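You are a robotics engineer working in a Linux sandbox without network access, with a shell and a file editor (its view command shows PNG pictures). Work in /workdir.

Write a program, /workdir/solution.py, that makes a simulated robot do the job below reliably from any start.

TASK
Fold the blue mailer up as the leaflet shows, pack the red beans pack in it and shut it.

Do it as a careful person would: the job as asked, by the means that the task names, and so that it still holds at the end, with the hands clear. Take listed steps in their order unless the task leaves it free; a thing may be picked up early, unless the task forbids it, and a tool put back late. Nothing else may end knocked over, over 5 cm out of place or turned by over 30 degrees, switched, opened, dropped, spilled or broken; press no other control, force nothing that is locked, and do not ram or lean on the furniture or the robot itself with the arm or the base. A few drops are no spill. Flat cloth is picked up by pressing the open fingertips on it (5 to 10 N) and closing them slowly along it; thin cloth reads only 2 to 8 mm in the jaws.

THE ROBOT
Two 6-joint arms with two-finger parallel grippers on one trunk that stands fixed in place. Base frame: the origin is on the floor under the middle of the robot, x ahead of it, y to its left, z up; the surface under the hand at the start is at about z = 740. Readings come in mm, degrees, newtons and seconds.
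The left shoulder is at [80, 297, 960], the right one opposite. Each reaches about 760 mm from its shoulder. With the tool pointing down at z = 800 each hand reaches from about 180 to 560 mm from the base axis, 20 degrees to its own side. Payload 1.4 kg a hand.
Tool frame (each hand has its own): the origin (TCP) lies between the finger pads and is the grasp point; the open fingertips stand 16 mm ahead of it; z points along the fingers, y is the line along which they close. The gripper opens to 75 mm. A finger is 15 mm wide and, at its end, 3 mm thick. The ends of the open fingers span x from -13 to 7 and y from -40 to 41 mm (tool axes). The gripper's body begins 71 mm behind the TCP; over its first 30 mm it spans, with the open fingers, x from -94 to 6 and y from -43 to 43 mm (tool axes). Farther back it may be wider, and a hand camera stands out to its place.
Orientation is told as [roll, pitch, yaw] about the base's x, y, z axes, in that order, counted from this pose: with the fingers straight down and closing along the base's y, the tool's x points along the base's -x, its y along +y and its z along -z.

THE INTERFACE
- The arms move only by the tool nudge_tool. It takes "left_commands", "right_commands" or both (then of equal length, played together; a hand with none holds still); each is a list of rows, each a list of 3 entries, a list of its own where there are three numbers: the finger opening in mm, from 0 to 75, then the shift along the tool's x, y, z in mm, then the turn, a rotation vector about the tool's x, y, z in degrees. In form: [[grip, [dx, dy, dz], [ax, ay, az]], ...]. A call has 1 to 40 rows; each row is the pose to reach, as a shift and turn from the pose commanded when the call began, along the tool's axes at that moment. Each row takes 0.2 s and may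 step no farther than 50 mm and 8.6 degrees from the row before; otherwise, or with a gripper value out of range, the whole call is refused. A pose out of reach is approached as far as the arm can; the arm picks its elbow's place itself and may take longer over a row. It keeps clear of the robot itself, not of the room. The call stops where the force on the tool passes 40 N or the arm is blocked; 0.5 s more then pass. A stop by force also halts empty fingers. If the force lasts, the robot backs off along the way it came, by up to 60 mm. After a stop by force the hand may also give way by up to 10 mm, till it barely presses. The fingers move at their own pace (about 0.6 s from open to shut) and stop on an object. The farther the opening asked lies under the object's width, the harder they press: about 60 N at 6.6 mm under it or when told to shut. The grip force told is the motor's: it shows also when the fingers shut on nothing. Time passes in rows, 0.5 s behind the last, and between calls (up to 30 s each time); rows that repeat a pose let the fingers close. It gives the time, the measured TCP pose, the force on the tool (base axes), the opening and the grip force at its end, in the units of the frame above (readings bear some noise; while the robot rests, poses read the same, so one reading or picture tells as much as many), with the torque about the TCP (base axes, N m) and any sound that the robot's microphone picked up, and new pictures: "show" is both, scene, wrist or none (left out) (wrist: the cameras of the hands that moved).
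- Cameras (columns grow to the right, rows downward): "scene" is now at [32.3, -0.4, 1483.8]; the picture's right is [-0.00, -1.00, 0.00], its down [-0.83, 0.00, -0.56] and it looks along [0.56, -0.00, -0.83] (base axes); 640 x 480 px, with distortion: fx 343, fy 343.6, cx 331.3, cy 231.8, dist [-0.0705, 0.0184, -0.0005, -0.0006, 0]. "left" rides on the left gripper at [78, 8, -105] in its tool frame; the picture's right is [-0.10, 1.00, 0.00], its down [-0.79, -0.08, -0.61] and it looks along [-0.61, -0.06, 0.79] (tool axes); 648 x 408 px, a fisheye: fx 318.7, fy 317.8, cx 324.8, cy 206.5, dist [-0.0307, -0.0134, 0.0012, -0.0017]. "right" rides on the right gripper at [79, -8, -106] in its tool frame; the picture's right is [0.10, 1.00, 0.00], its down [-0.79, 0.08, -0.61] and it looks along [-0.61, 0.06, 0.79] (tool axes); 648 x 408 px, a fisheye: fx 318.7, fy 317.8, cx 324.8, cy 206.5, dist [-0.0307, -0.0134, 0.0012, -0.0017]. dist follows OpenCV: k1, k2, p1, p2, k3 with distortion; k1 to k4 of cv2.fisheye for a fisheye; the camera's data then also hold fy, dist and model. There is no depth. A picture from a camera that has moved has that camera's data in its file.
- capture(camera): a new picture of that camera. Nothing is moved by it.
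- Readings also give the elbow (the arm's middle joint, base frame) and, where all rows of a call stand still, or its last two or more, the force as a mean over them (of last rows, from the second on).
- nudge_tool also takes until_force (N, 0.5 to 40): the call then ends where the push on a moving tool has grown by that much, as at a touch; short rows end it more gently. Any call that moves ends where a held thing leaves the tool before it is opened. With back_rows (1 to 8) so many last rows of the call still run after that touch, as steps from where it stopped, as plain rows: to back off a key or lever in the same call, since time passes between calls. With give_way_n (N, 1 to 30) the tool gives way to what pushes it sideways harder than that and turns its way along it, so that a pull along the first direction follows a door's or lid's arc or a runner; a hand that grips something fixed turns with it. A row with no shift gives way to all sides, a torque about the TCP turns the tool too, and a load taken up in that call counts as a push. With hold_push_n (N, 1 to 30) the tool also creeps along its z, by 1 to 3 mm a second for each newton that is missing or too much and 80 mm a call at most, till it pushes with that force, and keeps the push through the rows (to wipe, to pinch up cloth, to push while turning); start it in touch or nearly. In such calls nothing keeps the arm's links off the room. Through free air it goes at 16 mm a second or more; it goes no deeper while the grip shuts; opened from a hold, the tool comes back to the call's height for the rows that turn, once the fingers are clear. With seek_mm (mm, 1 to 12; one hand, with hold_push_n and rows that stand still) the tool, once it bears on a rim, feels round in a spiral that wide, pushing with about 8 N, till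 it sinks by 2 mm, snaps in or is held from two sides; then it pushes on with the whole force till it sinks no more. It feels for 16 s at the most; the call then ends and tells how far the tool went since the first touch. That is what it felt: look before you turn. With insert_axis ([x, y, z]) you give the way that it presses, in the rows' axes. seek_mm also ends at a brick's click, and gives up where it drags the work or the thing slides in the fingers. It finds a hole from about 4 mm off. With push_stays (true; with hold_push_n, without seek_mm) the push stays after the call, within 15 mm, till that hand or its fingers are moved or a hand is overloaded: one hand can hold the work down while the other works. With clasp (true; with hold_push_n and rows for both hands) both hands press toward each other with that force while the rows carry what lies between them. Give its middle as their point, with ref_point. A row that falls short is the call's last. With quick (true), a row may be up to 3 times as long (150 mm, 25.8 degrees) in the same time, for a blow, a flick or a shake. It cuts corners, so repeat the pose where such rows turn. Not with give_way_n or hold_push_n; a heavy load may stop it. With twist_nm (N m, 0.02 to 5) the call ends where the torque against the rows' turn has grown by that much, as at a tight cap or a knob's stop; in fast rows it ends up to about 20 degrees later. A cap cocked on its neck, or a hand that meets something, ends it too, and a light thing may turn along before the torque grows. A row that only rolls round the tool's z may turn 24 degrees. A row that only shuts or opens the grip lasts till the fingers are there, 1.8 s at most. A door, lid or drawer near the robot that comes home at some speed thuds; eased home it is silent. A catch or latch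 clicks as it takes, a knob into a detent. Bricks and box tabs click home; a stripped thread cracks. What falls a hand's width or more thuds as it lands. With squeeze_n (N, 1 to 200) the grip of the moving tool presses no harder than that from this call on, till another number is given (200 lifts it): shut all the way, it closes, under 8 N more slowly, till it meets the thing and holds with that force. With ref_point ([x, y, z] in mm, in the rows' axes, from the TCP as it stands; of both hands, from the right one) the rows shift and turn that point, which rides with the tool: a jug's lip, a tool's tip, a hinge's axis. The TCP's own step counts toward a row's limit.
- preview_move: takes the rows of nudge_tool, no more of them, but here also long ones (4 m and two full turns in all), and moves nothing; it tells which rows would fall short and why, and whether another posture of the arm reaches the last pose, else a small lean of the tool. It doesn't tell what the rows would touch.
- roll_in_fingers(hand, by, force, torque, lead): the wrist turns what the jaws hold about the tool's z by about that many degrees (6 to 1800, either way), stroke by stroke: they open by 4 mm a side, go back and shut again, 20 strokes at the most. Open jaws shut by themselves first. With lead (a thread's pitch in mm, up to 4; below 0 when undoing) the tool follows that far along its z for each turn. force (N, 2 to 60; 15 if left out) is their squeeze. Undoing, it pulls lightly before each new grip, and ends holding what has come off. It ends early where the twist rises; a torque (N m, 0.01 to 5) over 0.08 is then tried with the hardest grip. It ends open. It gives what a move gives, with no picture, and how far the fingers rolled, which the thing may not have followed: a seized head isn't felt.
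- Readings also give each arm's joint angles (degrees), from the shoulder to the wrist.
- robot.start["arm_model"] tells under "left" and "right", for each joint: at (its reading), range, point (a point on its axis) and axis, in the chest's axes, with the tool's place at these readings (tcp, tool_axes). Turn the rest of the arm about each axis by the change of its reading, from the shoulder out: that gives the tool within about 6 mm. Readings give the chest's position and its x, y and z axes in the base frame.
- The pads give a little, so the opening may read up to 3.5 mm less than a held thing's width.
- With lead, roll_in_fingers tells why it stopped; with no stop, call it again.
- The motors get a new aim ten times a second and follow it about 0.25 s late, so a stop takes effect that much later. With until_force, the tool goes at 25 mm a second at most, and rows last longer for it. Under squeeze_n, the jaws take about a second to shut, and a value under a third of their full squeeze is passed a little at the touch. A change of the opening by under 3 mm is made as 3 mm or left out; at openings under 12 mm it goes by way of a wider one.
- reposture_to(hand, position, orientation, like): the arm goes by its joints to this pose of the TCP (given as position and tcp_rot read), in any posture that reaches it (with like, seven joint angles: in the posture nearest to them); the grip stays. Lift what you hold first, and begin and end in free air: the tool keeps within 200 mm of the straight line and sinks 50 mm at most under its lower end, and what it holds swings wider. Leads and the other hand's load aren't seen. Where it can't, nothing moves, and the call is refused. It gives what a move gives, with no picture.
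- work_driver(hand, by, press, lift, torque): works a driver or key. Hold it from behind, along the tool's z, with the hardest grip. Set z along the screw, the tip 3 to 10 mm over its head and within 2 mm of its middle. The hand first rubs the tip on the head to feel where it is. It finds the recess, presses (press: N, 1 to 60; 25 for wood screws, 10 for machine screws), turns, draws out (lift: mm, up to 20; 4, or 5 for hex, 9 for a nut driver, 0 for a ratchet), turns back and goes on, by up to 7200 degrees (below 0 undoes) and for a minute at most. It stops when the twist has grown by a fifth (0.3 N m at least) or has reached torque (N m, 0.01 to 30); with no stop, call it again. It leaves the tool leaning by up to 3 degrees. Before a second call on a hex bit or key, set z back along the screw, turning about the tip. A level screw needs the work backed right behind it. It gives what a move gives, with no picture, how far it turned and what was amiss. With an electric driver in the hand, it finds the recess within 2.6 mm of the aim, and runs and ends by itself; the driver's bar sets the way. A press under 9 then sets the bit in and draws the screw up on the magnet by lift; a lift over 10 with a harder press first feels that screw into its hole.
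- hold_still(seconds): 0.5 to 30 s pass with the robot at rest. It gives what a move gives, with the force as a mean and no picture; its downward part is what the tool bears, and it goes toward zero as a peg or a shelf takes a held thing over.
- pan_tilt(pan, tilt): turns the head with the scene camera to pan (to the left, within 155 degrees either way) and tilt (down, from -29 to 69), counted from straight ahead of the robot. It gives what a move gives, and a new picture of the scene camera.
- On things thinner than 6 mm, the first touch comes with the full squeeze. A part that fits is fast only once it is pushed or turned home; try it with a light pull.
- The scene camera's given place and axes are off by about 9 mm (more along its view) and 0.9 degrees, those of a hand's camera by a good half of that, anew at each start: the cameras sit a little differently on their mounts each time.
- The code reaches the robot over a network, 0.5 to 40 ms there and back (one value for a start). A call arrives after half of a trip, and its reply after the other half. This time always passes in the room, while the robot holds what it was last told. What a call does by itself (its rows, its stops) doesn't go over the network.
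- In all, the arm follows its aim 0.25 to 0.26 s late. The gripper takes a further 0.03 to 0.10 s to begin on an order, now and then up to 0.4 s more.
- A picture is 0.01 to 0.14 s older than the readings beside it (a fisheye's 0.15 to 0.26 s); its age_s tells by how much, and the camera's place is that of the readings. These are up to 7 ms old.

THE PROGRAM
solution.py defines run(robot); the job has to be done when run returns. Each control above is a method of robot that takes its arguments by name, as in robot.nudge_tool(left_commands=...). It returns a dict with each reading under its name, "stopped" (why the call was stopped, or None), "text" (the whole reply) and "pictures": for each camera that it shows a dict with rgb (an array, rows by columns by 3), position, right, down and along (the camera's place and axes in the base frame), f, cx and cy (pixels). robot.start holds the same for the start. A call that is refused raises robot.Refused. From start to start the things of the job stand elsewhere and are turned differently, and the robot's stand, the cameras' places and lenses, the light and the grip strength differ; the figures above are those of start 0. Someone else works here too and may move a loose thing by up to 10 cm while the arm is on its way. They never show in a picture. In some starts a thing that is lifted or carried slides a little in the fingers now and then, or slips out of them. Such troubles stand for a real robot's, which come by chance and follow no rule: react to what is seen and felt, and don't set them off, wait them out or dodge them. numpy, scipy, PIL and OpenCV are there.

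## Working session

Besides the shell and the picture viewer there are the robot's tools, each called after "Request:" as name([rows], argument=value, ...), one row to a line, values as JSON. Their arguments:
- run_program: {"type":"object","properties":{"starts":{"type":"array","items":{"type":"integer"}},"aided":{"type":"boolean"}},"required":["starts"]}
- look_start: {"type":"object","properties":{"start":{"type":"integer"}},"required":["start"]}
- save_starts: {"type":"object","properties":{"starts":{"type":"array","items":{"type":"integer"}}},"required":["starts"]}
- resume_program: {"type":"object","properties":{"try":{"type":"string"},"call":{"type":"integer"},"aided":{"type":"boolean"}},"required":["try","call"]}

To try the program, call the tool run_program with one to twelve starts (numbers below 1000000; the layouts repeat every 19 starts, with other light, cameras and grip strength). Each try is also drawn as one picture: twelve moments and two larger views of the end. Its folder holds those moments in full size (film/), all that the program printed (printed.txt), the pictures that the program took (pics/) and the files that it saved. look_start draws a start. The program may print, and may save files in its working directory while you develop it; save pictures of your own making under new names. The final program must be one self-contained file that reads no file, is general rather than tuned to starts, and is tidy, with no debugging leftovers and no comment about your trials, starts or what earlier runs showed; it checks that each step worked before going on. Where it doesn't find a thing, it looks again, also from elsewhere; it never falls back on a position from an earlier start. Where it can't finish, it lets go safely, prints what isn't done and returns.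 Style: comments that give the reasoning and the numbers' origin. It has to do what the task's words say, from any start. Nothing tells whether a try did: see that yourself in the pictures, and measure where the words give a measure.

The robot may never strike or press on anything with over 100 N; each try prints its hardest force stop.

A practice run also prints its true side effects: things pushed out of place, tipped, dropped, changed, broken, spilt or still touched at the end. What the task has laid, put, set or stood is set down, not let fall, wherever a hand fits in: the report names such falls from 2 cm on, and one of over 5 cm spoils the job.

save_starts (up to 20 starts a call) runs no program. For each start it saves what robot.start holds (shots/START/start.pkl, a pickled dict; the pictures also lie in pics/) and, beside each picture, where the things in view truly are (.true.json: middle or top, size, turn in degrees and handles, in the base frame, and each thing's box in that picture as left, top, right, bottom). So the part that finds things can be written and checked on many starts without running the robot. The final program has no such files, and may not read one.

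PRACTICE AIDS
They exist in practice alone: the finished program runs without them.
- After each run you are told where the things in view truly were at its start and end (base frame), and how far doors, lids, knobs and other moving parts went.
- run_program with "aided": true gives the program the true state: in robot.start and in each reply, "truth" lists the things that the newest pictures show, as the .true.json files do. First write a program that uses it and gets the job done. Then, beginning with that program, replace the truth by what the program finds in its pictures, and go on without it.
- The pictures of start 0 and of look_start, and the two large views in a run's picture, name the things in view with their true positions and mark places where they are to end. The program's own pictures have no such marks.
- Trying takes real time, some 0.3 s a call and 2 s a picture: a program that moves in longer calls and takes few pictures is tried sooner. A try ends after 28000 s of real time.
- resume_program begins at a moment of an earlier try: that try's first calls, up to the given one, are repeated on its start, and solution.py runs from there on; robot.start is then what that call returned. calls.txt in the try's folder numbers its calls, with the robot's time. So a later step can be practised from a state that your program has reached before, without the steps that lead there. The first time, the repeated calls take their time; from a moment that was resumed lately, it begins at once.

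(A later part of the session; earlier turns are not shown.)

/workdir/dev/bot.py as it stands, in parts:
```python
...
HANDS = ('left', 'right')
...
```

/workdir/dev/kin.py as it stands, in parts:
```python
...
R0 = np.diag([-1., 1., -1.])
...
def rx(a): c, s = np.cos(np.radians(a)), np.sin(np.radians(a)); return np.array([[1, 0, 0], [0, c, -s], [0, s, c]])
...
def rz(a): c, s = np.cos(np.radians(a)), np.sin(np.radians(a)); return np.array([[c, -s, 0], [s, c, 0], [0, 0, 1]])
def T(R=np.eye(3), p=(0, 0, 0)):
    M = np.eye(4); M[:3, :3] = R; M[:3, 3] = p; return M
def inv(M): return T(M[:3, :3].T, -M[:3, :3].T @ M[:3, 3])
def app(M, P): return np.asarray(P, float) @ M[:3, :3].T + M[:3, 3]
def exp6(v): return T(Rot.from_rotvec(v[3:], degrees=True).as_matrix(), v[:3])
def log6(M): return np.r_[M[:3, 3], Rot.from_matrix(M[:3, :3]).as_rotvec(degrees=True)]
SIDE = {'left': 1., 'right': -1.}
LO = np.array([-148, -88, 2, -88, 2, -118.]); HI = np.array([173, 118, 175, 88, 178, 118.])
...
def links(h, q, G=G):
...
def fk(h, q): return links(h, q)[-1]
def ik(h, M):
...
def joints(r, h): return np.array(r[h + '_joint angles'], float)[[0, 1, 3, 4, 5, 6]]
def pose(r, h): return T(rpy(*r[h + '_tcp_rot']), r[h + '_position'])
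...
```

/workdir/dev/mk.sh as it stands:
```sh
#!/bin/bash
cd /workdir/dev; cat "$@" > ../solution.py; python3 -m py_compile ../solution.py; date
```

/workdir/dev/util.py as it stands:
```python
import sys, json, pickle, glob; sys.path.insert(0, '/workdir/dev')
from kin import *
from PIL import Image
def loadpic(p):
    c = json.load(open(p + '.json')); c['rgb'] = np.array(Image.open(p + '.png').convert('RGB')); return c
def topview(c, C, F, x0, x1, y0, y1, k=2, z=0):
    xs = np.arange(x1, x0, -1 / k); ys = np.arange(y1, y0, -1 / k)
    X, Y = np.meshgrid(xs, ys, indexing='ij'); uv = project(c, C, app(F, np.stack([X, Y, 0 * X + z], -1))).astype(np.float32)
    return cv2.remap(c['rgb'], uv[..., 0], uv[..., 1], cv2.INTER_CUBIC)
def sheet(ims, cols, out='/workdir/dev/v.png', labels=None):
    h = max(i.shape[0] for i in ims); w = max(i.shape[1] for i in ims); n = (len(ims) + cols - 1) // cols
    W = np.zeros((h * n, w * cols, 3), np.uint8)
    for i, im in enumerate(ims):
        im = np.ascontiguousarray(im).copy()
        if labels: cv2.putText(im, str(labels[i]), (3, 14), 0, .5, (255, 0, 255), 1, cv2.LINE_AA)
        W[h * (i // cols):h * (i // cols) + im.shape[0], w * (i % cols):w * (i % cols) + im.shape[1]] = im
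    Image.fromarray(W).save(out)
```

View /workdir/dev/v.png

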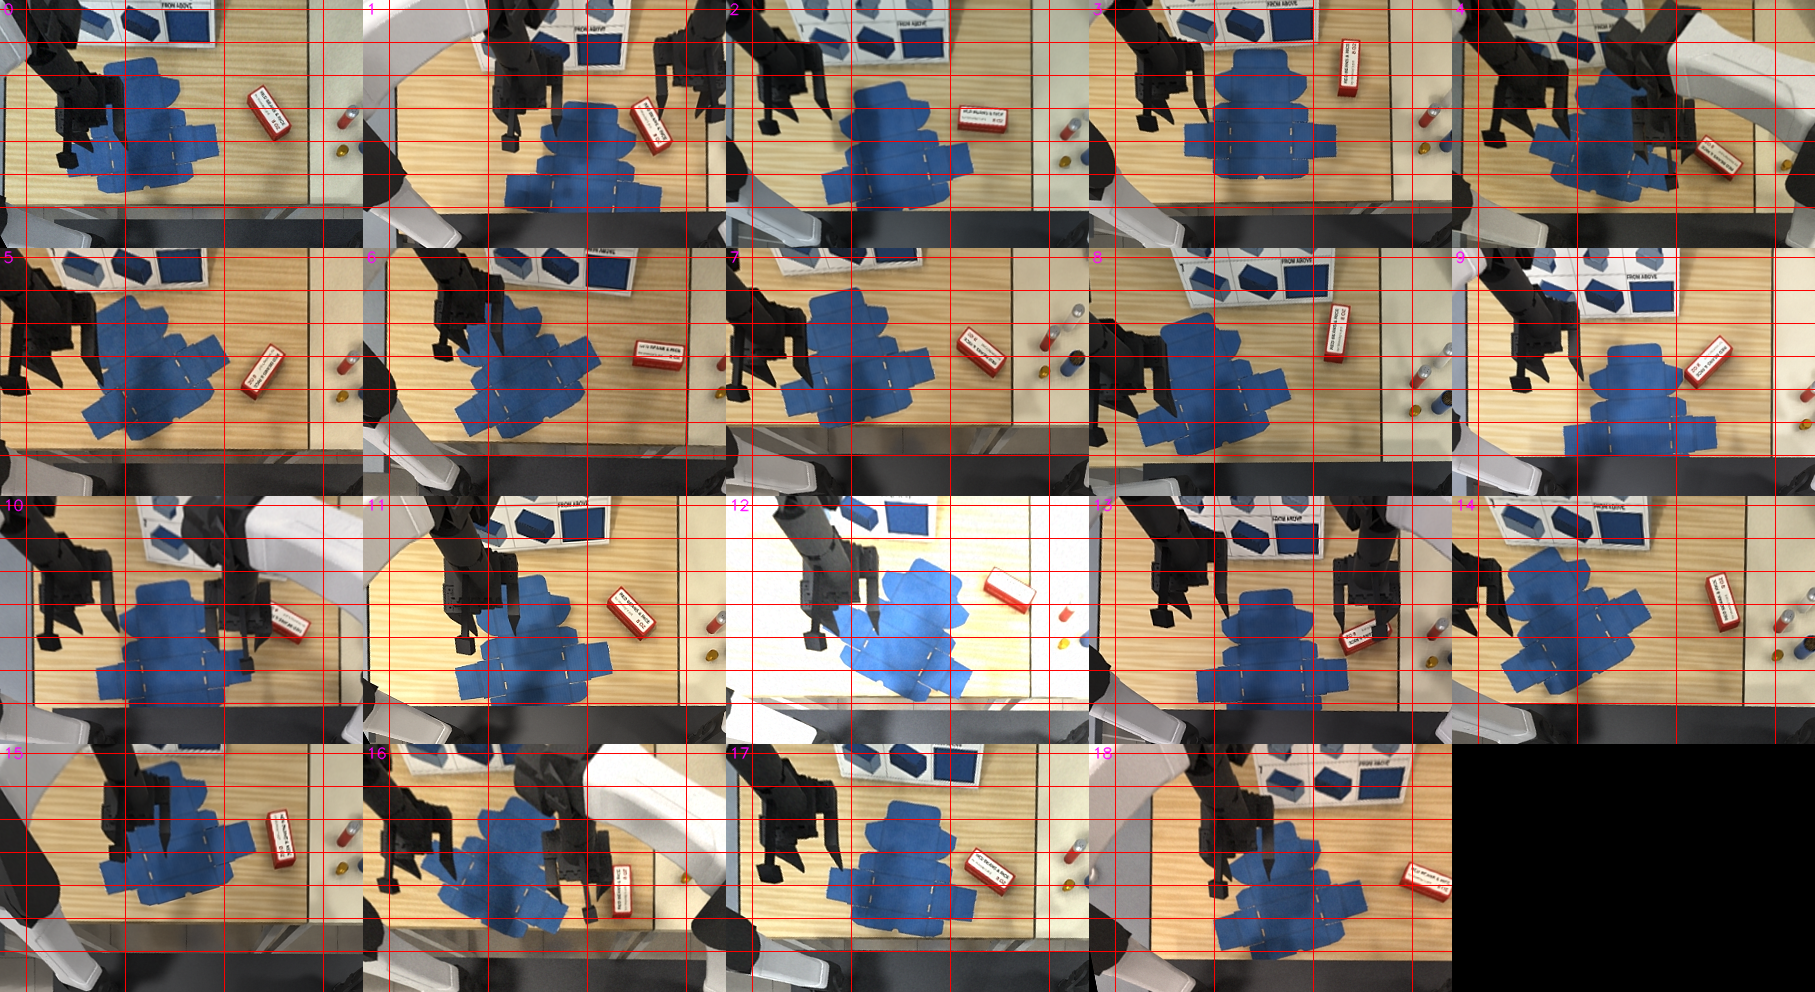

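```bash
cd /workdir/dev; cat >> kin.py <<'EOF'
AXIS = [2, 1, 1, 1, 0, 2]
def jac(h, q, point=(0, 0, 0)):
    L = links(h, q); s = SIDE[h]; p = app(L[-1], point); J = np.zeros((6, 6))
    for i, sg in enumerate([-s, 1, 1, 1, -s, -s]):
        a = L[i][:3, AXIS[i]] * sg; J[:3, i] = np.cross(a, p - L[i][:3, 3]) / 1000; J[3:, i] = a
    return J
EOF
cat > t.py <<'EOF'
from util import *
exec(open('bot.py').read()); exec(open('vis.py').read())
L=pickle.load(open('/workdir/runs/003_start18/log.pkl','rb'))
np.set_printoptions(precision=2)
for h in HANDS:
    E=[];Tq=[]
    for b in L:
        if b['tag']=='cal' and h in b['pictures']:
            q=ik(h,pose(b,h)); E.append(np.radians(q-ik(h,b['cmd'][h]))); Tq.append(jac(h,q).T@np.r_[b[h+'_ft_force'],b[h+'_ft_torque']])
    E=np.array(E);Tq=np.array(Tq)
    for j in range(6): print(h,j,np.polyfit(E[:,j],Tq[:,j],1),np.corrcoef(E[:,j],Tq[:,j])[0,1].round(2),Tq[:,j].std().round(2))
print(L[5].keys())
EOF
python3 t.py
```

```text
left 0 [23.08 -0.03] 0.43 0.22
left 1 [-24.3    0.15] -0.64 0.43
left 2 [81.75 -0.07] 0.82 1.08
left 3 [-55.43  -0.05] -0.51 0.78
left 4 [-3.28  0.03] -0.2 0.11
left 5 [7.09 0.03] 0.42 0.13
right 0 [13.78  0.19] 0.13 0.39
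right 1 [-15.31   0.19] -0.4 0.5
right 2 [75.04 -0.05] 0.79 1.1
right 3 [-28.23   0.25] -0.35 0.78
right 4 [-2.75 -0.02] -0.18 0.13
right 5 [9.61 0.03] 0.5 0.13
dict_keys(['stopped', 'clock', 'left_position', 'left_tcp_rot', 'left_ft_force', 'left_mean force', 'left_ft_torque', 'left_opening', 'left_finger_force', 'left_joint angles', 'left_elbow', 'right_position', 'right_tcp_rot', 'right_ft_force', 'right_mean force', 'right_ft_torque', 'right_opening', 'right_finger_force', 'right_joint angles', 'right_elbow', "left joints allow a turn about the tool's z of", 'chest position', 'chest axes', 'head pan, tilt', 'truth', 'pictures', 'cmd', 'tag', 'n'])
```

```bash
cd /workdir/dev; python3 - <<'EOF'
import re
s=open('vis.py').read()
H=[(-116.0, 12.0), (-115.9, 93.9), None, (-113.5, 96.9), (-112.2, 119.0), (-98.1, 143.5), (-60.9, 143.5), None, (-54.7, 143.9), (-54.6, 160.9), None, (-50.7, 162.9), (-47.6, 225.9), None, (-46, 227.1), (-38.0, 227.1), None, (-17, 227.1), (17.0, 227.1), None, (38.0, 227.1), (46.0, 227.1), None, (47.6, 225.9), (50.7, 162.9), None, (54.6, 160.9), (54.7, 143.9), None, (60.9, 143.5), (98.1, 143.5), (112.2, 119), (113.4, 99.9), None, (123.0, 101.2), (130.1, 112.5), (140.9, 123.8), (162.5, 139.4), (194.3, 139.5), (211.9, 90.3), None, (221.9, 81.4), (256.5, 81.3), (265.9, 78.2), (272.6, 71.3), (275.8, 61.6), (275.9, 0.0)]
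H=[None if v is None else (round(v[0]*1.006,1),round(v[1]*1.006,1)) for v in H]
s=re.sub(r'HALF = .*?\(276, 0\)\]','HALF = '+str(H),s,flags=re.S); open('vis.py','w').write(s)
EOF
cat > t.py <<'EOF'
from util import *
from scipy.optimize import least_squares
D=pickle.load(open('cal18.pkl','rb')); F=T(rz(16),(321,96,740))
for mode in (0,1):
    S={}
    for h,r,Cr,Ct in D: S.setdefault(h,[]).append([pose(r,h),Cr,Ct,np.sign(ik(h,r['cmd'][h])-ik(h,pose(r,h)))])
    M={h:exp6(np.mean([log6(inv(a[0])@a[1]) for a in S[h]],0)) for h in S}
    Q={h:[ik(h,a[0] if mode==0 else a[1]@inv(M[h])) for a in S[h]] for h in S}
    def model(x):
        out=[]; Fx=F@exp6(np.array([x[0],x[1],0,0,0,x[2]]))
        for k,h in enumerate(S):
            y=x[3+k*12:15+k*12]
            for q,a in zip(Q[h],S[h]):
                C=fk(h,q+y[:6]-x[27:]*a[3])@M[h]@exp6(y[6:12]); Cl=inv(F)@a[2]; Cl[:3,3]*=1.006
                out.append(log6(inv(C)@Fx@Cl))
        return np.array(out)
    s=least_squares(lambda x:np.r_[(model(x)*[1,1,1,4,4,4]).ravel(),x*.1],np.zeros(33),loss='soft_l1',max_nfev=15); np.set_printoptions(precision=2)
    print(mode,np.sqrt((model(s.x)**2).mean(0)),s.x[:3],'\n',s.x[3:15],'\n',s.x[15:27],s.x[27:])
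for h in S: print(h,np.array([fk(h,joints(r,h))[:3,3]-pose(r,h)[:3,3] for hh,r,_,_ in D if hh==h]).std(0))
EOF
python3 t.py
```

```text
0 [0.74 0.86 0.74 0.15 0.17 0.14] [ 2.98 -0.58 -0.54] 
 [ 0.17 -0.25  0.83 -1.62  0.74 -0.67  0.77 -2.44 -5.54 -0.09  0.72 -1.13] 
 [-1.12  0.25  0.61 -0.53 -2.08 -1.6  -0.9   2.88  2.12 -0.32  0.02  0.17] [0.15 0.05 0.03 0.06 0.02 0.03]
1 [0.65 0.83 0.73 0.15 0.17 0.13] [ 3.57 -0.29 -0.6 ] 
 [ 0.27 -0.19  0.8  -1.66  0.75 -0.78  0.88 -2.44 -5.98 -0.09  0.81 -1.25] 
 [-1.08  0.24  0.39 -0.33 -2.07 -1.6  -0.95  2.21  2.62 -0.3  -0.06  0.24] [0.15 0.04 0.02 0.06 0.02 0.02]
left [0.21 0.21 0.23]
right [0.26 0.23 0.28]
```

```bash
cd /workdir/dev; cat > bot2.py <<'EOF'
import time, pickle
HANDS = ('left', 'right')
TIP = np.array([0.5, 0, 16.])
LAG = np.array([.22, .7, .6, .42, .42, .38])
KP = np.array([80, 80, 80, 10, 10, 10.])
def between(A, B, t):
    return T(A[:3, :3] @ Rot.from_rotvec(t * Rot.from_matrix(A[:3, :3].T @ B[:3, :3]).as_rotvec()).as_matrix(), A[:3, 3] + t * (B[:3, 3] - A[:3, 3]))
class Arm:
    def __init__(s, h, r):
        s.h = h; s.cmd = pose(r, h); s.off = np.zeros(6); s.g = float(r[h + '_opening']); s.way = np.zeros(6); s.trim = np.zeros(6)
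        s.goal = s.true(r); s.F = np.zeros(3)
    def q(s, r): return ik(s.h, pose(r, s.h)) + s.off
    def true(s, r): return fk(s.h, s.q(r)) @ T(p=TIP)
    def joints(s, M): return ik(s.h, M @ T(p=-TIP))
    def command(s, M, F):
        q = s.joints(M); dq = q - s.joints(s.goal)
        s.way = np.clip(s.way + dq / .15, -1, 1); s.goal, s.F = M, F
        c = q - s.off + LAG * s.way + s.trim + np.degrees(jac(s.h, q, TIP)[:3].T @ F / KP)
        if np.isnan(c).any() or min((c - LO).min(), (HI - c).min()) < .5: raise RuntimeError('out of reach %s %s %s' % (s.h, M[:3, 3], c))
        return fk(s.h, c)
class Bot:
    def __init__(s, robot):
        s.r = robot; s.last = robot.start; s.log = []; s.n = 0
        s.a = {h: Arm(h, s.last) for h in HANDS}; s.note(robot.start, 'start')
    def note(s, r, tag):
        d = {k: v for k, v in r.items() if k != 'text'}; d['cmd'] = {h: s.a[h].cmd for h in HANDS}; d['goal'] = {h: s.a[h].goal for h in HANDS}; d['true'] = {h: s.a[h].true(s.last) for h in HANDS}; d['tag'] = tag; d['n'] = s.n; s.log.append(d)
    def save(s): pickle.dump(s.log, open('log.pkl', 'wb'))
    def cap(s, cam, tag=''):
        r = s.r.capture(camera=cam); s.n += 1; d = dict(s.last); d.update(r); s.note(d, tag); return d
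    def go(s, left=None, right=None, gl=None, gr=None, fl=None, fr=None, step=30, turn=6, hold=0, tag='', **kw):
        way = {}; force = {}
        for h, w, g, f in (('left', left, gl, fl), ('right', right, gr, fr)):
            a = s.a[h]
            if g is not None: a.g = float(g)
            if w is None and g is None and f is None: continue
            w = [a.goal] if w is None else ([w] if isinstance(w, np.ndarray) else w)
            way[h] = [a.goal] + list(w); force[h] = (a.F, a.F if f is None else np.array(f, float))
        m = max(len(w) for w in way.values())
        for w in way.values(): w += [w[-1]] * (m - len(w))
        path = {h: [] for h in way}
        for i in range(1, m):
            n = max([1] + [int(np.ceil(np.linalg.norm(b - a) / 2.5)) for a, b in force.values()])
            for w in way.values():
                v = log6(inv(w[i - 1]) @ w[i]); n = max(n, int(np.ceil(max(np.linalg.norm(v[:3]) / step, np.linalg.norm(v[3:]) / turn))))
            for h, w in way.items():
                for k in range(1, n + 1):
                    t = k / n if i == 1 else 1
                    path[h].append(s.a[h].command(between(w[i - 1], w[i], k / n), force[h][0] * (1 - t) + force[h][1] * t))
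        for h in path: path[h] += [path[h][-1]] * hold
        N = len(next(iter(path.values()))); show = kw.pop('show', None)
        for a in range(0, N, 40):
            args = {}
            for h in path:
                args[h + '_commands'] = [[s.a[h].g, v[:3].tolist(), v[3:].tolist()] for v in (log6(inv(s.a[h].cmd) @ M) for M in path[h][a:a + 40])]
            if show and a + 40 >= N: args['show'] = show
            s.last = r = s.r.nudge_tool(**args, **kw); s.n += 1
            for h in path: s.a[h].cmd = path[h][a:a + 40][-1] if not r['stopped'] else pose(r, h)
            s.note(r, tag)
            if r['stopped']:
                print(tag, 'STOP', r['stopped'])
                for h in path: s.a[h].goal = s.a[h].true(r); s.a[h].F = np.zeros(3)
                break
            for l in r['text'].split('\n'):
                if 'short' in l or 'sound' in l: print(tag, l)
        return r
def things(r): return {t['name'].replace('blue mailer ', ''): t for t in r['truth']}
def mailer(r):
    m = things(r)['blue mailer']; return T(rz(m['yaw'] + 90), (m['centre'][0], m['centre'][1], 740))
def angles(r):
    t = things(r); m = t.get('blue mailer')
    return ('M%s %s t%s ' % (m['centre'], m['yaw'], m['tilt']) if m else '') + ' '.join('%s=%d' % (''.join(w[0] for w in k.split()), round(v['now'])) for k, v in t.items() if 'now' in v and abs(v['now']) > .6)
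def tell(b, F, tag, hs=HANDS, r=None):
    r = r or b.last
    print(b.n, tag, ' | '.join('%s %s e%s F%s' % (h[0], (inv(F) @ b.a[h].true(b.last))[:3, 3], F[:3, :3].T @ (b.a[h].true(b.last) - b.a[h].goal)[:3, 3], F[:3, :3].T @ b.last[h + '_ft_force']) for h in hs), '|', angles(r))
def cal18(b):
    b.a['left'].off = np.array([0.17, -0.25, 0.83, -1.62, 0.74, -0.67]); b.a['right'].off = np.array([-1.12, 0.25, 0.61, -0.53, -2.08, -1.6])
    for a in b.a.values(): a.goal = a.true(b.last)
    return T(rz(16), (321, 96, 740)) @ exp6(np.array([3, -.6, 0, 0, 0, -.54]))
EOF
cat > e3.py <<'EOF'
def run(robot):
    b = Bot(robot); F = cal18(b)
    try: work(b, F)
    finally: b.save()
def work(b, F):
    L = lambda p, t=-25: F @ T(rx(t) @ R0, p)
    Rr = lambda p, t=35: F @ T(rx(t) @ R0, p)
    b.go(L((0, -10, 60)), Rr((0, -245, 60)), gl=0, gr=0); tell(b, F, 'above')
    for z in (20, 10, 6, 3, 0, -3):
        b.go(L((0, -10, z + 3)), Rr((0, -245, z)), step=8); tell(b, F, 'z%d' % z)
    b.go(L((0, -10, 3)), Rr((0, -245, 0)))
    for f in (3, 6, 10):
        b.go(fl=(0, 0, -f), hold=2); tell(b, F, 'press%d' % f, ['left'])
    b.go(fr=(0, 0, -1.5), hold=2, show='wrist'); tell(b, F, 'press', ['right'])
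    for y in (-236, -232, -228, -224, -220):
        b.go(right=Rr((0, y, 0)), step=3); tell(b, F, 'y%d' % y, ['right'])
    b.cap('right', 'edge')
    b.go(fr=(0, 0, 0))
    for z in (4, 8, 14, 22):
        b.go(right=Rr((0, -220, z)), step=3, show='wrist'); tell(b, F, 'lift%d' % z, ['right'])
    arc = lambda a, r, t=35: Rr((0, -98 - r * np.cos(np.radians(a)), 1.5 + r * np.sin(np.radians(a))), t)
    for a in (30, 45, 60):
        b.go(right=[arc(x, 115, 45) for x in np.linspace(a - 15, a, 4)], step=8, show='scene'); tell(b, F, 'arc%d' % a)
    b.go(right=[arc(x, 115, 45) for x in np.linspace(60, 15, 6)] + [Rr((0, -260, 30), 45)], step=8, show='scene'); tell(b, F, 'back')
    b.last = b.r.hold_still(seconds=10); tell(b, F, 'later', r=b.cap('scene'))
EOF
./mk.sh kin.py bot2.py e3.py
```

```text
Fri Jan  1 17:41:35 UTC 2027
```

Request:
run_program(starts=[18], aided=true)

```text
start 18: the program ran to its end; ended at 46 s after 29 calls; force stops 0; side effects: kit box is still touched; picture: runs/004_start18/film.png
truly, at the start (base frame, mm): blue mailer middle [321.0, 96.0, 741.0], turned -74.0 degrees; red beans pack middle [412.0, -306.0, 758.0], turned -111.0 degrees; blue mailer inside top [325.0, 97.0, 743.0], turned -74.0 degrees; carrying knob middle [332.0, -491.0, 755.0], turned -90.0 degrees; blue mailer left outer wall middle [287.0, 221.0, 741.0], turned to -0.0 degrees (shut 90.0, open 0.0); toothpick cup middle [352.0, -571.0, 774.0], turned -90.0 degrees; blue mailer front wall middle [239.0, 73.0, 741.0], turned to 0.0 degrees (shut 90.0, open 0.0); blue mailer left front ear middle [209.0, 188.0, 741.0], turned to -0.0 degrees (shut 90.0, open 0.0); blue mailer back wall middle [404.0, 119.0, 741.0], turned to -0.0 degrees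 (shut 90.0, open 0.0); blue mailer left back ear middle [371.0, 233.0, 741.0], turned to 0.0 degrees (shut 90.0, open 0.0); blue mailer left wall top middle [277.0, 255.0, 741.0], turned to 0.0 degrees (shut 90.0, open 0.0); cayenne shaker middle [422.0, -501.0, 774.0], turned -90.0 degrees; blue mailer left inner wall middle [268.0, 288.0, 741.0], turned to 0.0 degrees (shut 90.0, open 0.0); blue mailer right outer wall middle [356.0, -29.0, 741.0], turned to -0.0 degrees (shut 90.0, open 0.0); blue mailer lid middle [485.0, 141.0, 741.0], turned to -0.0 degrees (shut 90.0, open 0.0); blue mailer left lid wing middle [455.0, 247.0, 741.0], turned to 0.0 degrees (shut 90.0, open 0.0)
truly, at the end (base frame, mm): blue mailer middle [321.0, 96.0, 741.0], turned -75.0 degrees; red beans pack middle [412.0, -306.0, 758.0], turned -111.0 degrees; blue mailer inside top [325.0, 97.0, 743.0], turned -75.0 degrees; blue mailer right inner wall middle [375.0, -96.0, 742.0], turned to -0.0 degrees (shut 90.0, open 0.0); blue mailer front wall middle [239.0, 73.0, 742.0], turned to 0.0 degrees (shut 90.0, open 0.0); blue mailer back wall middle [404.0, 119.0, 741.0], turned to -0.0 degrees (shut 90.0, open 0.0); blue mailer right wall top middle [366.0, -63.0, 742.0], turned to -0.0 degrees (shut 90.0, open 0.0); blue mailer right outer wall middle [356.0, -29.0, 742.0], turned to 0.1 degrees (shut 90.0, open 0.0); blue mailer left outer wall middle [287.0, 221.0, 741.0], turned to 0.0 degrees (shut 90.0, open 0.0); blue mailer right front ear middle [272.0, -41.0, 742.0], turned to 0.0 degrees (shut 90.0, open 0.0); blue mailer right back ear middle [434.0, 4.0, 742.0], turned to 0.0 degrees (shut 90.0, open 0.0); blue mailer left front ear middle [209.0, 188.0, 742.0], turned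 to 0.0 degrees (shut 90.0, open 0.0); blue mailer left back ear middle [371.0, 233.0, 742.0], turned to 0.0 degrees (shut 90.0, open 0.0); blue mailer left wall top middle [277.0, 255.0, 741.0], turned to -0.0 degrees (shut 90.0, open 0.0); blue mailer lid middle [485.0, 141.0, 741.0], turned to -0.0 degrees (shut 90.0, open 0.0); blue mailer left inner wall middle [268.0, 288.0, 741.0], turned to 0.0 degrees (shut 90.0, open 0.0)
truly, parts that move: blue mailer left outer wall turns from 90 (shut) to 0 (open) degrees: -0 at the start, -0 to -0 on the way, 0 at the end; blue mailer front wall turns from 90 (shut) to 0 (open) degrees: 0 at the start, 0 to 0 on the way, 0 at the end; blue mailer left front ear turns from 90 (shut) to 0 (open) degrees: -0 at the start, -0 to -0 on the way, 0 at the end; blue mailer back wall turns from 90 (shut) to 0 (open) degrees: -0 at the start, -0 to -0 on the way, -0 at the end; blue mailer left back ear turns from 90 (shut) to 0 (open) degrees: 0 at the start, 0 to 0 on the way, 0 at the end; blue mailer left wall top turns from 90 (shut) to 0 (open) degrees: 0 at the start, 0 to 0 on the way, -0 at the end; blue mailer left inner wall turns from 90 (shut) to 0 (open) degrees: 0 at the start, 0 to 0 on the way, 0 at the end; blue mailer right outer wall turns from 90 (shut) to 0 (open) degrees: -0 at the start, -0 to 0.1 on the way, 0.1 at the end
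3  2. ] | M[321.0, 96.0, 741.0] -74.0 t0 
6 z0 l [-0.8 -8.4  1.3] e[-0.8  1.6 -1.7] F[-1.4 -1.   1.1] | r [  -2.6 -243.9   -1.6] e[-2.6  1.1 -1.6] F[-2.3  0.3  2.2] | M[321.0, 96.0, 741.0] -74.0 t0 
7 z-3 l [-0.9 -8.5  0.9] e[-0.9  1.5  0.9] F[ 0.2 -0.1  4.3] | r [  -2.  -243.9   -3.1] e[-2.   1.1 -0.1] F[-1.1 -0.4  1.4] | M[322.0, 96.0, 741.0] -74.0 t0 
9 press3 l [-2.4 -7.5  1.1] e[-2.4  2.5 -1.9] F[ 1.  -0.2 -0.7] | M[322.0, 96.0, 741.0] -74.0 t0 
10 press6 l [-2.  -6.1  0.2] e[-2.   3.9 -2.8] F[-0.3 -0.4  2.5] | M[321.0, 96.0, 741.0] -74.0 t0 
11 press10 l [-1.7 -5.3 -0.2] e[-1.7  4.7 -3.2] F[ 0.6 -0.9  6.2] | M[321.0, 96.0, 741.0] -74.0 t0 
12 press r [  -4.4 -244.2   -2.6] e[-4.4  0.8 -2.6] F[ 2.7 -0.3 -1.4] | M[321.0, 96.0, 741.0] -74.0 t0 
13 y-236 r [  -1.2 -239.1   -3.3] e[-1.2 -3.1 -3.3] F[ 2.9 -1.1 -0.4] | M[321.0, 96.0, 741.0] -74.0 t0 
14 y-232 r [  -1.3 -234.    -2.9] e[-1.3 -2.  -2.9] F[ 3.7 -0.3 -1.1] | M[321.0, 96.0, 741.0] -74.0 t0 
15 y-228 r [  -1.2 -229.4   -3.4] e[-1.2 -1.4 -3.4] F[ 2.3 -0.  -0.7] | M[321.0, 96.0, 741.0] -74.0 t0 
16 y-224 r [  -1.  -228.6   -3.4] e[-1.  -4.6 -3.4] F[ 2.4 -1.9 -0.7] | M[321.0, 96.0, 741.0] -74.0 t0 
17 y-220 r [  -1.  -228.2   -3.3] e[-1.  -8.2 -3.3] F[ 4.1 -3.7  0.3] | M[321.0, 96.0, 741.0] -74.0 t0 
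20 lift4 r [  -4.4 -227.    -1. ] e[-4.4 -7.  -5. ] F[-0.9 -2.  -1.6] | M[321.0, 96.0, 741.0] -75.0 t0 
21 lift8 r [  -3.2 -220.6    6.1] e[-3.2 -0.6 -1.9] F[ 2.8 -0.8 -1.3] | M[321.0, 96.0, 741.0] -75.0 t0 
22 lift14 r [  -5.7 -220.2   10.3] e[-5.7 -0.2 -3.7] F[-0.3  0.1 -1.8] | M[321.0, 96.0, 741.0] -75.0 t0 
23 lift22 r [  -0.5 -220.4   21. ] e[-0.5 -0.4 -1. ] F[-0.3 -0.1 -1.4] | M[321.0, 96.0, 741.0] -75.0 t0 
24 arc30 l [-1.7 -5.1 -0.3] e[-1.7  4.9 -3.3] F[ 0.2 -0.8  5.7] | r [  -2.6 -197.2   57.5] e[-2.6  0.4 -1.5] F[ 2.6 -0.5 -1.1] | M[321.0, 96.0, 741.0] -75.0 t0 
25 arc45 l [-1.7 -5.1 -0.3] e[-1.7  4.9 -3.3] F[ 0.5 -1.4  6.8] | r [  -2.5 -179.2   81. ] e[-2.5  0.1 -1.8] F[ 2.8 -0.9 -1. ] | M[321.0, 96.0, 741.0] -75.0 t0 
26 arc60 l [-1.7 -5.1 -0.3] e[-1.7  4.9 -3.3] F[ 0.4 -1.1  6.2] | r [  -3.  -155.7   98.6] e[-3.  -0.2 -2.5] F[ 2.7  0.1 -1. ] | M[321.0, 96.0, 741.0] -75.0 t0 
27 back l [-1.7 -5.1 -0.3] e[-1.7  4.9 -3.3] F[ 0.3 -1.   7.1] | r [  -0.3 -260.    29.6] e[-0.3  0.  -0.4] F[-3.7  2.   0.7] | M[321.0, 96.0, 741.0] -75.0 t0 
28 later l [-1.7 -5.1 -0.3] e[-1.7  4.9 -3.3] F[ 0.5 -1.6  5.8] | r [   0.1 -260.4   29.6] e[ 0.1 -0.4 -0.4] F[-2.9  1.2  1. ] | M[321.0, 96.0, 741.0] -75.0 t0
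```

```bash
cd /workdir/dev; cat > e3.py <<'EOF'
def run(robot):
    b = Bot(robot); F = cal18(b)
    try: work(b, F)
    finally: b.save()
def work(b, F):
    L = lambda p, t=-25: F @ T(rx(t) @ R0, p)
    g = 36
    Rr = lambda p, t=35: F @ T(rx(t) @ R0, np.array(p) + (0, 0, -4.5)) @ T(p=(0, g / 2, 0))
    b.go(L((0, -10, 60)), Rr((0, -245, 60)), gl=0, gr=g); b.go(L((0, -10, 2)), step=10); b.go(fl=(0, 0, -14))
    for t, f in ((10, 5), (30, 5), (50, 5)):
        b.go(right=Rr((0, -242, 20), t), fr=(0, 0, 0)); b.go(right=Rr((0, -242, 1), t), step=6); b.go(fr=(0, 0, -3)); tell(b, F, 'down%d' % t, ['right'])
        b.go(right=Rr((0, -228, 1), t), step=3); b.go(fr=(0, f, -2), show='wrist'); tell(b, F, 'push', ['right'])
        b.go(fr=(0, f, 0))
        for z in (6, 12):
            b.go(right=Rr((0, -228, z), t), step=3, show='wrist'); tell(b, F, 'lift%d' % z, ['right'])
        b.go(fr=(0, 0, 0)); b.go(right=Rr((0, -250, 20), t))
EOF
./mk.sh kin.py bot2.py e3.py
cat > p.sh <<'EOF'
#!/bin/bash
d=$(ls -d /workdir/runs/* | tail -1); cat $d/printed.txt
EOF
chmod +x p.sh
```

```text
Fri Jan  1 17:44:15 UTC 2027
```

Request:
run_program(starts=[18], aided=true)

```text
start 18: the program ran to its end; ended at 39 s after 33 calls; force stops 0; side effects: kit box is still touched; picture: runs/005_start18/film.png
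truly, at the start (base frame, mm): blue mailer middle [321.0, 96.0, 741.0], turned -74.0 degrees; red beans pack middle [412.0, -306.0, 758.0], turned -111.0 degrees; blue mailer inside top [325.0, 97.0, 743.0], turned -74.0 degrees; carrying knob middle [332.0, -491.0, 755.0], turned -90.0 degrees; blue mailer left outer wall middle [287.0, 221.0, 741.0], turned to -0.0 degrees (shut 90.0, open 0.0); toothpick cup middle [352.0, -571.0, 774.0], turned -90.0 degrees; blue mailer front wall middle [239.0, 73.0, 741.0], turned to 0.0 degrees (shut 90.0, open 0.0); blue mailer left front ear middle [209.0, 188.0, 741.0], turned to -0.0 degrees (shut 90.0, open 0.0); blue mailer back wall middle [404.0, 119.0, 741.0], turned to -0.0 degrees (shut 90.0, open 0.0); blue mailer left back ear middle [371.0, 233.0, 741.0], turned to 0.0 degrees (shut 90.0, open 0.0); blue mailer left wall top middle [277.0, 255.0, 741.0], turned to 0.0 degrees (shut 90.0, open 0.0); cayenne shaker middle [422.0, -501.0, 774.0], turned -90.0 degrees; blue mailer left inner wall middle [268.0, 288.0, 741.0], turned to 0.0 degrees (shut 90.0, open 0.0); blue mailer right outer wall middle [356.0, -29.0, 741.0], turned to -0.0 degrees (shut 90.0, open 0.0); blue mailer lid middle [485.0, 141.0, 741.0], turned to -0.0 degrees (shut 90.0, open 0.0); blue mailer left lid wing middle [455.0, 247.0, 741.0], turned to 0.0 degrees (shut 90.0, open 0.0)
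truly, at the end (base frame, mm): blue mailer middle [321.0, 96.0, 741.0], turned -74.0 degrees; red beans pack middle [412.0, -306.0, 758.0], turned -111.0 degrees; blue mailer inside top [325.0, 97.0, 743.0], turned -74.0 degrees; blue mailer right inner wall middle [375.0, -96.0, 743.0], turned to 0.8 degrees (shut 90.0, open 0.0); blue mailer front wall middle [239.0, 73.0, 742.0], turned to 0.0 degrees (shut 90.0, open 0.0); blue mailer back wall middle [404.0, 119.0, 742.0], turned to 0.0 degrees (shut 90.0, open 0.0); blue mailer right wall top middle [366.0, -63.0, 742.0], turned to 0.7 degrees (shut 90.0, open 0.0); blue mailer right outer wall middle [356.0, -29.0, 742.0], turned to 0.3 degrees (shut 90.0, open 0.0); blue mailer left outer wall middle [287.0, 221.0, 742.0], turned to 0.0 degrees (shut 90.0, open 0.0); blue mailer right front ear middle [272.0, -41.0, 742.0], turned to 0.0 degrees (shut 90.0, open 0.0); blue mailer right back ear middle [434.0, 4.0, 742.0], turned to 0.0 degrees (shut 90.0, open 0.0); blue mailer left front ear middle [209.0, 188.0, 742.0], turned to 0.0 degrees (shut 90.0, open 0.0); blue mailer left back ear middle [371.0, 233.0, 742.0], turned to 0.0 degrees (shut 90.0, open 0.0); blue mailer left wall top middle [277.0, 255.0, 742.0], turned to -0.0 degrees (shut 90.0, open 0.0); blue mailer lid middle [485.0, 141.0, 742.0], turned to -0.0 degrees (shut 90.0, open 0.0); blue mailer right lid wing middle [514.0, 35.0, 742.0], turned to 0.0 degrees (shut 90.0, open 0.0)
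truly, parts that move: blue mailer left outer wall turns from 90 (shut) to 0 (open) degrees: -0 at the start, -0 to -0 on the way, 0 at the end; blue mailer front wall turns from 90 (shut) to 0 (open) degrees: 0 at the start, 0 to 0 on the way, 0 at the end; blue mailer left front ear turns from 90 (shut) to 0 (open) degrees: -0 at the start, -0 to -0 on the way, 0 at the end; blue mailer back wall turns from 90 (shut) to 0 (open) degrees: -0 at the start, -0 to -0 on the way, 0 at the end; blue mailer left back ear turns from 90 (shut) to 0 (open) degrees: 0 at the start, 0 to 0 on the way, 0 at the end; blue mailer left wall top turns from 90 (shut) to 0 (open) degrees: 0 at the start, 0 to 0 on the way, -0 at the end; blue mailer left inner wall turns from 90 (shut) to 0 (open) degrees: 0 at the start, 0 to 0 on the way, 0 at the end; blue mailer right outer wall turns from 90 (shut) to 0 (open) degrees: -0 at the start, -0 to 4.2 on the way, 0.3 at the end
6 down10 r [  -1.7 -224.7   -0.9] e[-1.7 -0.5 -0.5] F[-0.3 -0.4  5.3] | M[321.0, 96.0, 741.0] -74.0 t0 
8 push r [   2.5 -208.2   -0. ] e[2.5 2.1 0.3] F[-5.3 -4.2  4.1] | M[321.0, 96.0, 741.0] -74.0 t0 
10 lift6 r [   2.6 -208.3    1.8] e[ 2.6  2.  -2.9] F[-2.1 -4.  -1.4] | M[321.0, 96.0, 741.0] -74.0 t0 
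11 lift12 r [   2.7 -208.2    8.2] e[ 2.7  2.1 -2.4] F[-1.  -4.2 -2.6] | M[321.0, 96.0, 741.0] -74.0 t0 riw=1 rwt=1 row=2
16 down30 r [  -1.8 -228.     5.3] e[-1.8 -1.6 -0.2] F[ 1.5 -1.1  4. ] | M[321.0, 96.0, 741.0] -74.0 t0 riw=1 rwt=1
18 push r [   4.7 -208.9    6.4] e[4.7 3.5 0.9] F[-1.3 -4.5  0.9] | M[321.0, 96.0, 741.0] -74.0 t0 riw=1 rwt=1 row=1
20 lift6 r [   4.2 -208.9    8.2] e[ 4.2  3.5 -2.3] F[-1.  -4.1 -0.8] | M[321.0, 96.0, 741.0] -74.0 t0 riw=1 rwt=1 row=1
21 lift12 r [   4.7 -208.6   14.3] e[ 4.7  3.8 -2.2] F[-0.6 -3.3 -2.7] | M[321.0, 96.0, 741.0] -74.0 t0 riw=1 rwt=1 row=4
26 down50 r [   1.8 -232.4   10.4] e[ 1.8 -2.   0.1] F[-3.8  0.6  5. ] | M[321.0, 96.0, 741.0] -74.0 t0 riw=1 rwt=1
28 push r [   4.3 -214.3   11.6] e[4.3 2.1 1.3] F[ 1.2 -3.5  1. ] | M[321.0, 96.0, 741.0] -74.0 t0 riw=1 rwt=1
30 lift6 r [   3.7 -214.    13.8] e[ 3.7  2.5 -1.5] F[-0.8 -3.  -0.5] | M[321.0, 96.0, 741.0] -74.0 t0 riw=1 rwt=1
31 lift12 r [   0.3 -204.9   25.8] e[ 0.3 11.5  4.5] F[ 1.9 -1.  -2. ] | M[321.0, 96.0, 741.0] -74.0 t0 riw=1 rwt=1
```

```bash
cd /workdir/dev; cat > e3.py <<'EOF'
def run(robot):
    b = Bot(robot); F = cal18(b)
    try: work(b, F)
    finally: b.save()
def work(b, F):
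    L = lambda p, t=-30: F @ T(rx(t) @ R0, p)
    g = 36
    Rr = lambda p, t=35, g=g: F @ T(rx(t) @ R0, np.array(p) + (0, 0, -4.)) @ T(p=(0, g / 2, 0))
    arc = lambda a, r, t, g=g: Rr((0, -98 - r * np.cos(np.radians(a)), 1.5 + r * np.sin(np.radians(a))), t, g)
    b.go(L((0, 20, 60)), Rr((0, -242, 60), 15), gl=0, gr=g); b.go(L((0, 20, 2)), Rr((0, -242, 0), 15), step=10); b.go(fl=(0, 0, -14), fr=(0, 0, -3))
    b.go(right=Rr((0, -227, 0), 15), step=5); b.go(fr=(0, 4, -2)); b.go(fr=(0, 4, 0))
    b.go(right=[arc(4, 129, 15), arc(8, 129, 20)], step=4, show='wrist'); tell(b, F, 'lift', ['right'])
    b.go(right=[arc(14, 127, 35), arc(20, 124, 45)], fr=(0, 2, 0), step=6, show='wrist'); tell(b, F, 'lift', ['right'])
    b.go(right=[arc(30, 118, 50), arc(40, 112, 50)], fr=(0, 0, 0), step=6, show='both'); tell(b, F, 'lift', ['right'])
    b.go(right=[arc(50, 112, 45), arc(60, 112, 40), arc(70, 112, 30)], step=8, show='both'); tell(b, F, 'lift', ['right'])
    b.go(right=[arc(55, 112, 40), arc(40, 120, 45), arc(35, 165, 50)], gr=60, step=10, show='both'); tell(b, F, 'free', ['right'])
    b.last = b.r.hold_still(seconds=10); tell(b, F, 'later', ['right'], r=b.cap('right'))
EOF
./mk.sh kin.py bot2.py e3.py
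```

```text
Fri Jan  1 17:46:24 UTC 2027
```

Request:
run_program(starts=[18], aided=true)

```text
start 18: the program ran to its end; ended at 31 s after 13 calls; force stops 0; side effects: kit box is still touched; picture: runs/006_start18/film.png
truly, at the start (base frame, mm): blue mailer middle [321.0, 96.0, 741.0], turned -74.0 degrees; red beans pack middle [412.0, -306.0, 758.0], turned -111.0 degrees; blue mailer inside top [325.0, 97.0, 743.0], turned -74.0 degrees; carrying knob middle [332.0, -491.0, 755.0], turned -90.0 degrees; blue mailer left outer wall middle [287.0, 221.0, 741.0], turned to -0.0 degrees (shut 90.0, open 0.0); toothpick cup middle [352.0, -571.0, 774.0], turned -90.0 degrees; blue mailer front wall middle [239.0, 73.0, 741.0], turned to 0.0 degrees (shut 90.0, open 0.0); blue mailer left front ear middle [209.0, 188.0, 741.0], turned to -0.0 degrees (shut 90.0, open 0.0); blue mailer back wall middle [404.0, 119.0, 741.0], turned to -0.0 degrees (shut 90.0, open 0.0); blue mailer left back ear middle [371.0, 233.0, 741.0], turned to 0.0 degrees (shut 90.0, open 0.0); blue mailer left wall top middle [277.0, 255.0, 741.0], turned to 0.0 degrees (shut 90.0, open 0.0); cayenne shaker middle [422.0, -501.0, 774.0], turned -90.0 degrees; blue mailer left inner wall middle [268.0, 288.0, 741.0], turned to 0.0 degrees (shut 90.0, open 0.0); blue mailer right outer wall middle [356.0, -29.0, 741.0], turned to -0.0 degrees (shut 90.0, open 0.0); blue mailer lid middle [485.0, 141.0, 741.0], turned to -0.0 degrees (shut 90.0, open 0.0); blue mailer left lid wing middle [455.0, 247.0, 741.0], turned to 0.0 degrees (shut 90.0, open 0.0)
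truly, at the end (base frame, mm): blue mailer middle [322.0, 97.0, 741.0], turned -75.0 degrees; red beans pack middle [412.0, -306.0, 758.0], turned -111.0 degrees; blue mailer inside top [325.0, 98.0, 743.0], turned -75.0 degrees; blue mailer front wall middle [239.0, 74.0, 742.0], turned to 0.0 degrees (shut 90.0, open 0.0); blue mailer back wall middle [404.0, 120.0, 742.0], turned to 0.0 degrees (shut 90.0, open 0.0); blue mailer left outer wall middle [287.0, 222.0, 742.0], turned to 0.0 degrees (shut 90.0, open 0.0); blue mailer right inner wall middle [375.0, -95.0, 742.0], turned to 0.6 degrees (shut 90.0, open 0.0); blue mailer left front ear middle [209.0, 189.0, 742.0], turned to 0.0 degrees (shut 90.0, open 0.0); blue mailer left back ear middle [371.0, 234.0, 742.0], turned to 0.0 degrees (shut 90.0, open 0.0); blue mailer right wall top middle [366.0, -62.0, 742.0], turned to 0.4 degrees (shut 90.0, open 0.0); blue mailer left wall top middle [278.0, 256.0, 742.0], turned to -0.0 degrees (shut 90.0, open 0.0); blue mailer right outer wall middle [356.0, -28.0, 742.0], turned to 0.0 degrees (shut 90.0, open 0.0); blue mailer right front ear middle [272.0, -40.0, 742.0], turned to 0.0 degrees (shut 90.0, open 0.0); blue mailer right back ear middle [434.0, 5.0, 742.0], turned to 0.0 degrees (shut 90.0, open 0.0); blue mailer left inner wall middle [268.0, 289.0, 742.0], turned to -0.0 degrees (shut 90.0, open 0.0); blue mailer lid middle [485.0, 142.0, 742.0], turned to -0.0 degrees (shut 90.0, open 0.0)
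truly, parts that move: blue mailer left outer wall turns from 90 (shut) to 0 (open) degrees: -0 at the start, -0 to -0 on the way, 0 at the end; blue mailer front wall turns from 90 (shut) to 0 (open) degrees: 0 at the start, 0 to 0 on the way, 0 at the end; blue mailer left front ear turns from 90 (shut) to 0 (open) degrees: -0 at the start, -0 to -0 on the way, 0 at the end; blue mailer back wall turns from 90 (shut) to 0 (open) degrees: -0 at the start, -0 to -0 on the way, 0 at the end; blue mailer left back ear turns from 90 (shut) to 0 (open) degrees: 0 at the start, 0 to 0 on the way, 0 at the end; blue mailer left wall top turns from 90 (shut) to 0 (open) degrees: 0 at the start, 0 to 0 on the way, -0 at the end; blue mailer left inner wall turns from 90 (shut) to 0 (open) degrees: 0 at the start, 0 to 0 on the way, -0 at the end; blue mailer right outer wall turns from 90 (shut) to 0 (open) degrees: -0 at the start, -0 to 4.3 on the way, 0 at the end
7 lift r [   4.2 -207.4   21.2] e[ 4.2  1.4 -0.4] F[ 4.  -1.7 -0.9] | M[322.0, 97.0, 741.0] -75.0 t0 riw=3 rwt=4 row=4
8 lift r [   1.2 -195.7   55.7] e[1.2 6.1 3. ] F[-3.9  1.5  0.5] | M[322.0, 97.0, 741.0] -75.0 t0 
9 lift r [  -1.9 -172.6   80.6] e[-1.9 -0.3 -2.7] F[ 2.8 -0.5 -1. ] | M[322.0, 97.0, 741.0] -75.0 t0 
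10 lift r [  -1.3 -121.1  110.8] e[-1.3 -0.3 -1. ] F[-1.7 -1.1 -2.4] | M[322.0, 97.0, 741.0] -75.0 t0 
11 free r [  -0.9 -220.9  104.6] e[-0.9  0.7 -1.3] F[-5.8  2.7 -0.2] | M[322.0, 97.0, 741.0] -75.0 t0 
12 later r [   0.3 -221.7  104.6] e[ 0.3 -0.1 -1.3] F[-3.3  1.4  0.2] | M[322.0, 97.0, 741.0] -75.0 t0
```

```bash
cd /workdir/dev; python3 - <<'EOF'
s=open('bot2.py').read()
s=s.replace("way[h] = [a.goal] + list(w); force[h] = (a.F, a.F if f is None else np.array(f, float))",
"f = np.atleast_2d(a.F if f is None else np.array(f, float)); way[h] = [a.goal] + list(w); force[h] = [a.F] + list(f)")
s=s.replace("m = max(len(w) for w in way.values())\n        for w in way.values(): w += [w[-1]] * (m - len(w))","m = max(len(w) for w in [*way.values(), *force.values()])\n        for w in [*way.values(), *force.values()]: w += [w[-1]] * (m - len(w))")
s=s.replace("np.linalg.norm(b - a) / 2.5)) for a, b in force.values()]","np.linalg.norm(f[i] - f[i - 1]) / 2.5)) for f in force.values()]")
s=s.replace("t = k / n if i == 1 else 1","t = k / n").replace("force[h][0] * (1 - t) + force[h][1] * t","force[h][i - 1] * (1 - t) + force[h][i] * t")
open('bot2.py','w').write(s)
EOF
cat > e3.py <<'EOF'
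def run(robot):
    b = Bot(robot); F = cal18(b)
    try: work(b, F)
    finally: b.save()
def cs(a): return np.cos(np.radians(a)), np.sin(np.radians(a))
def work(b, F):
    L = lambda p, t=-30: F @ T(rx(t) @ R0, p)
    g = 60; W = F[:3, :3]
    Rr = lambda p, t=35, g=g: F @ T(rx(t) @ R0, np.array(p) + (0, 0, -4.)) @ T(p=(0, g / 2, 0))
    arc = lambda a, r, t, y0=-164, g=g: Rr((0, y0 - r * cs(a)[0], .5 + r * cs(a)[1]), t, g)
    b.go(L((0, -10, 60)), Rr((0, -242, 60), 15), gl=0, gr=g); b.go(L((0, -10, 2)), Rr((0, -242, 0), 15), step=10); b.go(fl=(0, 0, -14), fr=(0, 0, -3))
    b.go(right=Rr((0, -227, 0), 15), step=5); b.go(fr=W @ (0, 5, -2))
    A = np.arange(0, 61, 5)
    b.go(right=[arc(a, 63, 15) for a in A], fr=[W @ (0, 5 * cs(a)[0], -5 * cs(a)[1]) for a in A], show='both'); tell(b, F, 'lift', ['right'])
    b.go(right=[arc(60, 72, 15)], fr=(0, 0, 0)); b.go(right=[arc(60, 110, 15)], show='wrist'); tell(b, F, 'free', ['right'])
    b.last = b.r.hold_still(seconds=10); tell(b, F, 'later', ['right'], r=b.cap('right'))
    # front wall, by the right hand turned a quarter
    b.go(fl=(0, 0, 0)); b.go(L((10, 50, 30))); b.go(L((10, 50, 2), -35), step=10); b.go(fl=(0, 0, -14))
    Fr = lambda p, t=5, g=g: F @ T(rx(15) @ rz(-90) @ rx(-t) @ R0, np.array(p) + (0, 0, -3.)) @ T(p=(0, -g / 2, 0))
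    arc = lambda a, r, t, g=g: Fr((-54 - r * cs(a)[0], -60, .5 + r * cs(a)[1]), t, g)
    b.go(right=Fr((-70, -100, 120))); b.go(right=Fr((-128, -60, 30))); b.go(right=Fr((-128, -60, 0)), step=8); b.go(fr=(0, 0, -3)); tell(b, F, 'down')
    b.go(right=Fr((-116, -60, 0)), step=5); b.go(fr=W @ (5, 0, -2), show='wrist'); tell(b, F, 'push')
    b.go(right=[arc(a, 62, 5) for a in A], fr=[W @ (5 * cs(a)[0], 0, -5 * cs(a)[1]) for a in A], show='both'); tell(b, F, 'lift', ['right'])
    b.go(right=[arc(60, 72, 5)], fr=(0, 0, 0)); b.go(right=[arc(60, 110, 5)], show='wrist'); tell(b, F, 'free', ['right'])
    b.last = b.r.hold_still(seconds=10); tell(b, F, 'later', ['right'], r=b.cap('right'))
EOF
./mk.sh kin.py bot2.py e3.py
```

```text
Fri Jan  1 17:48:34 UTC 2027
```

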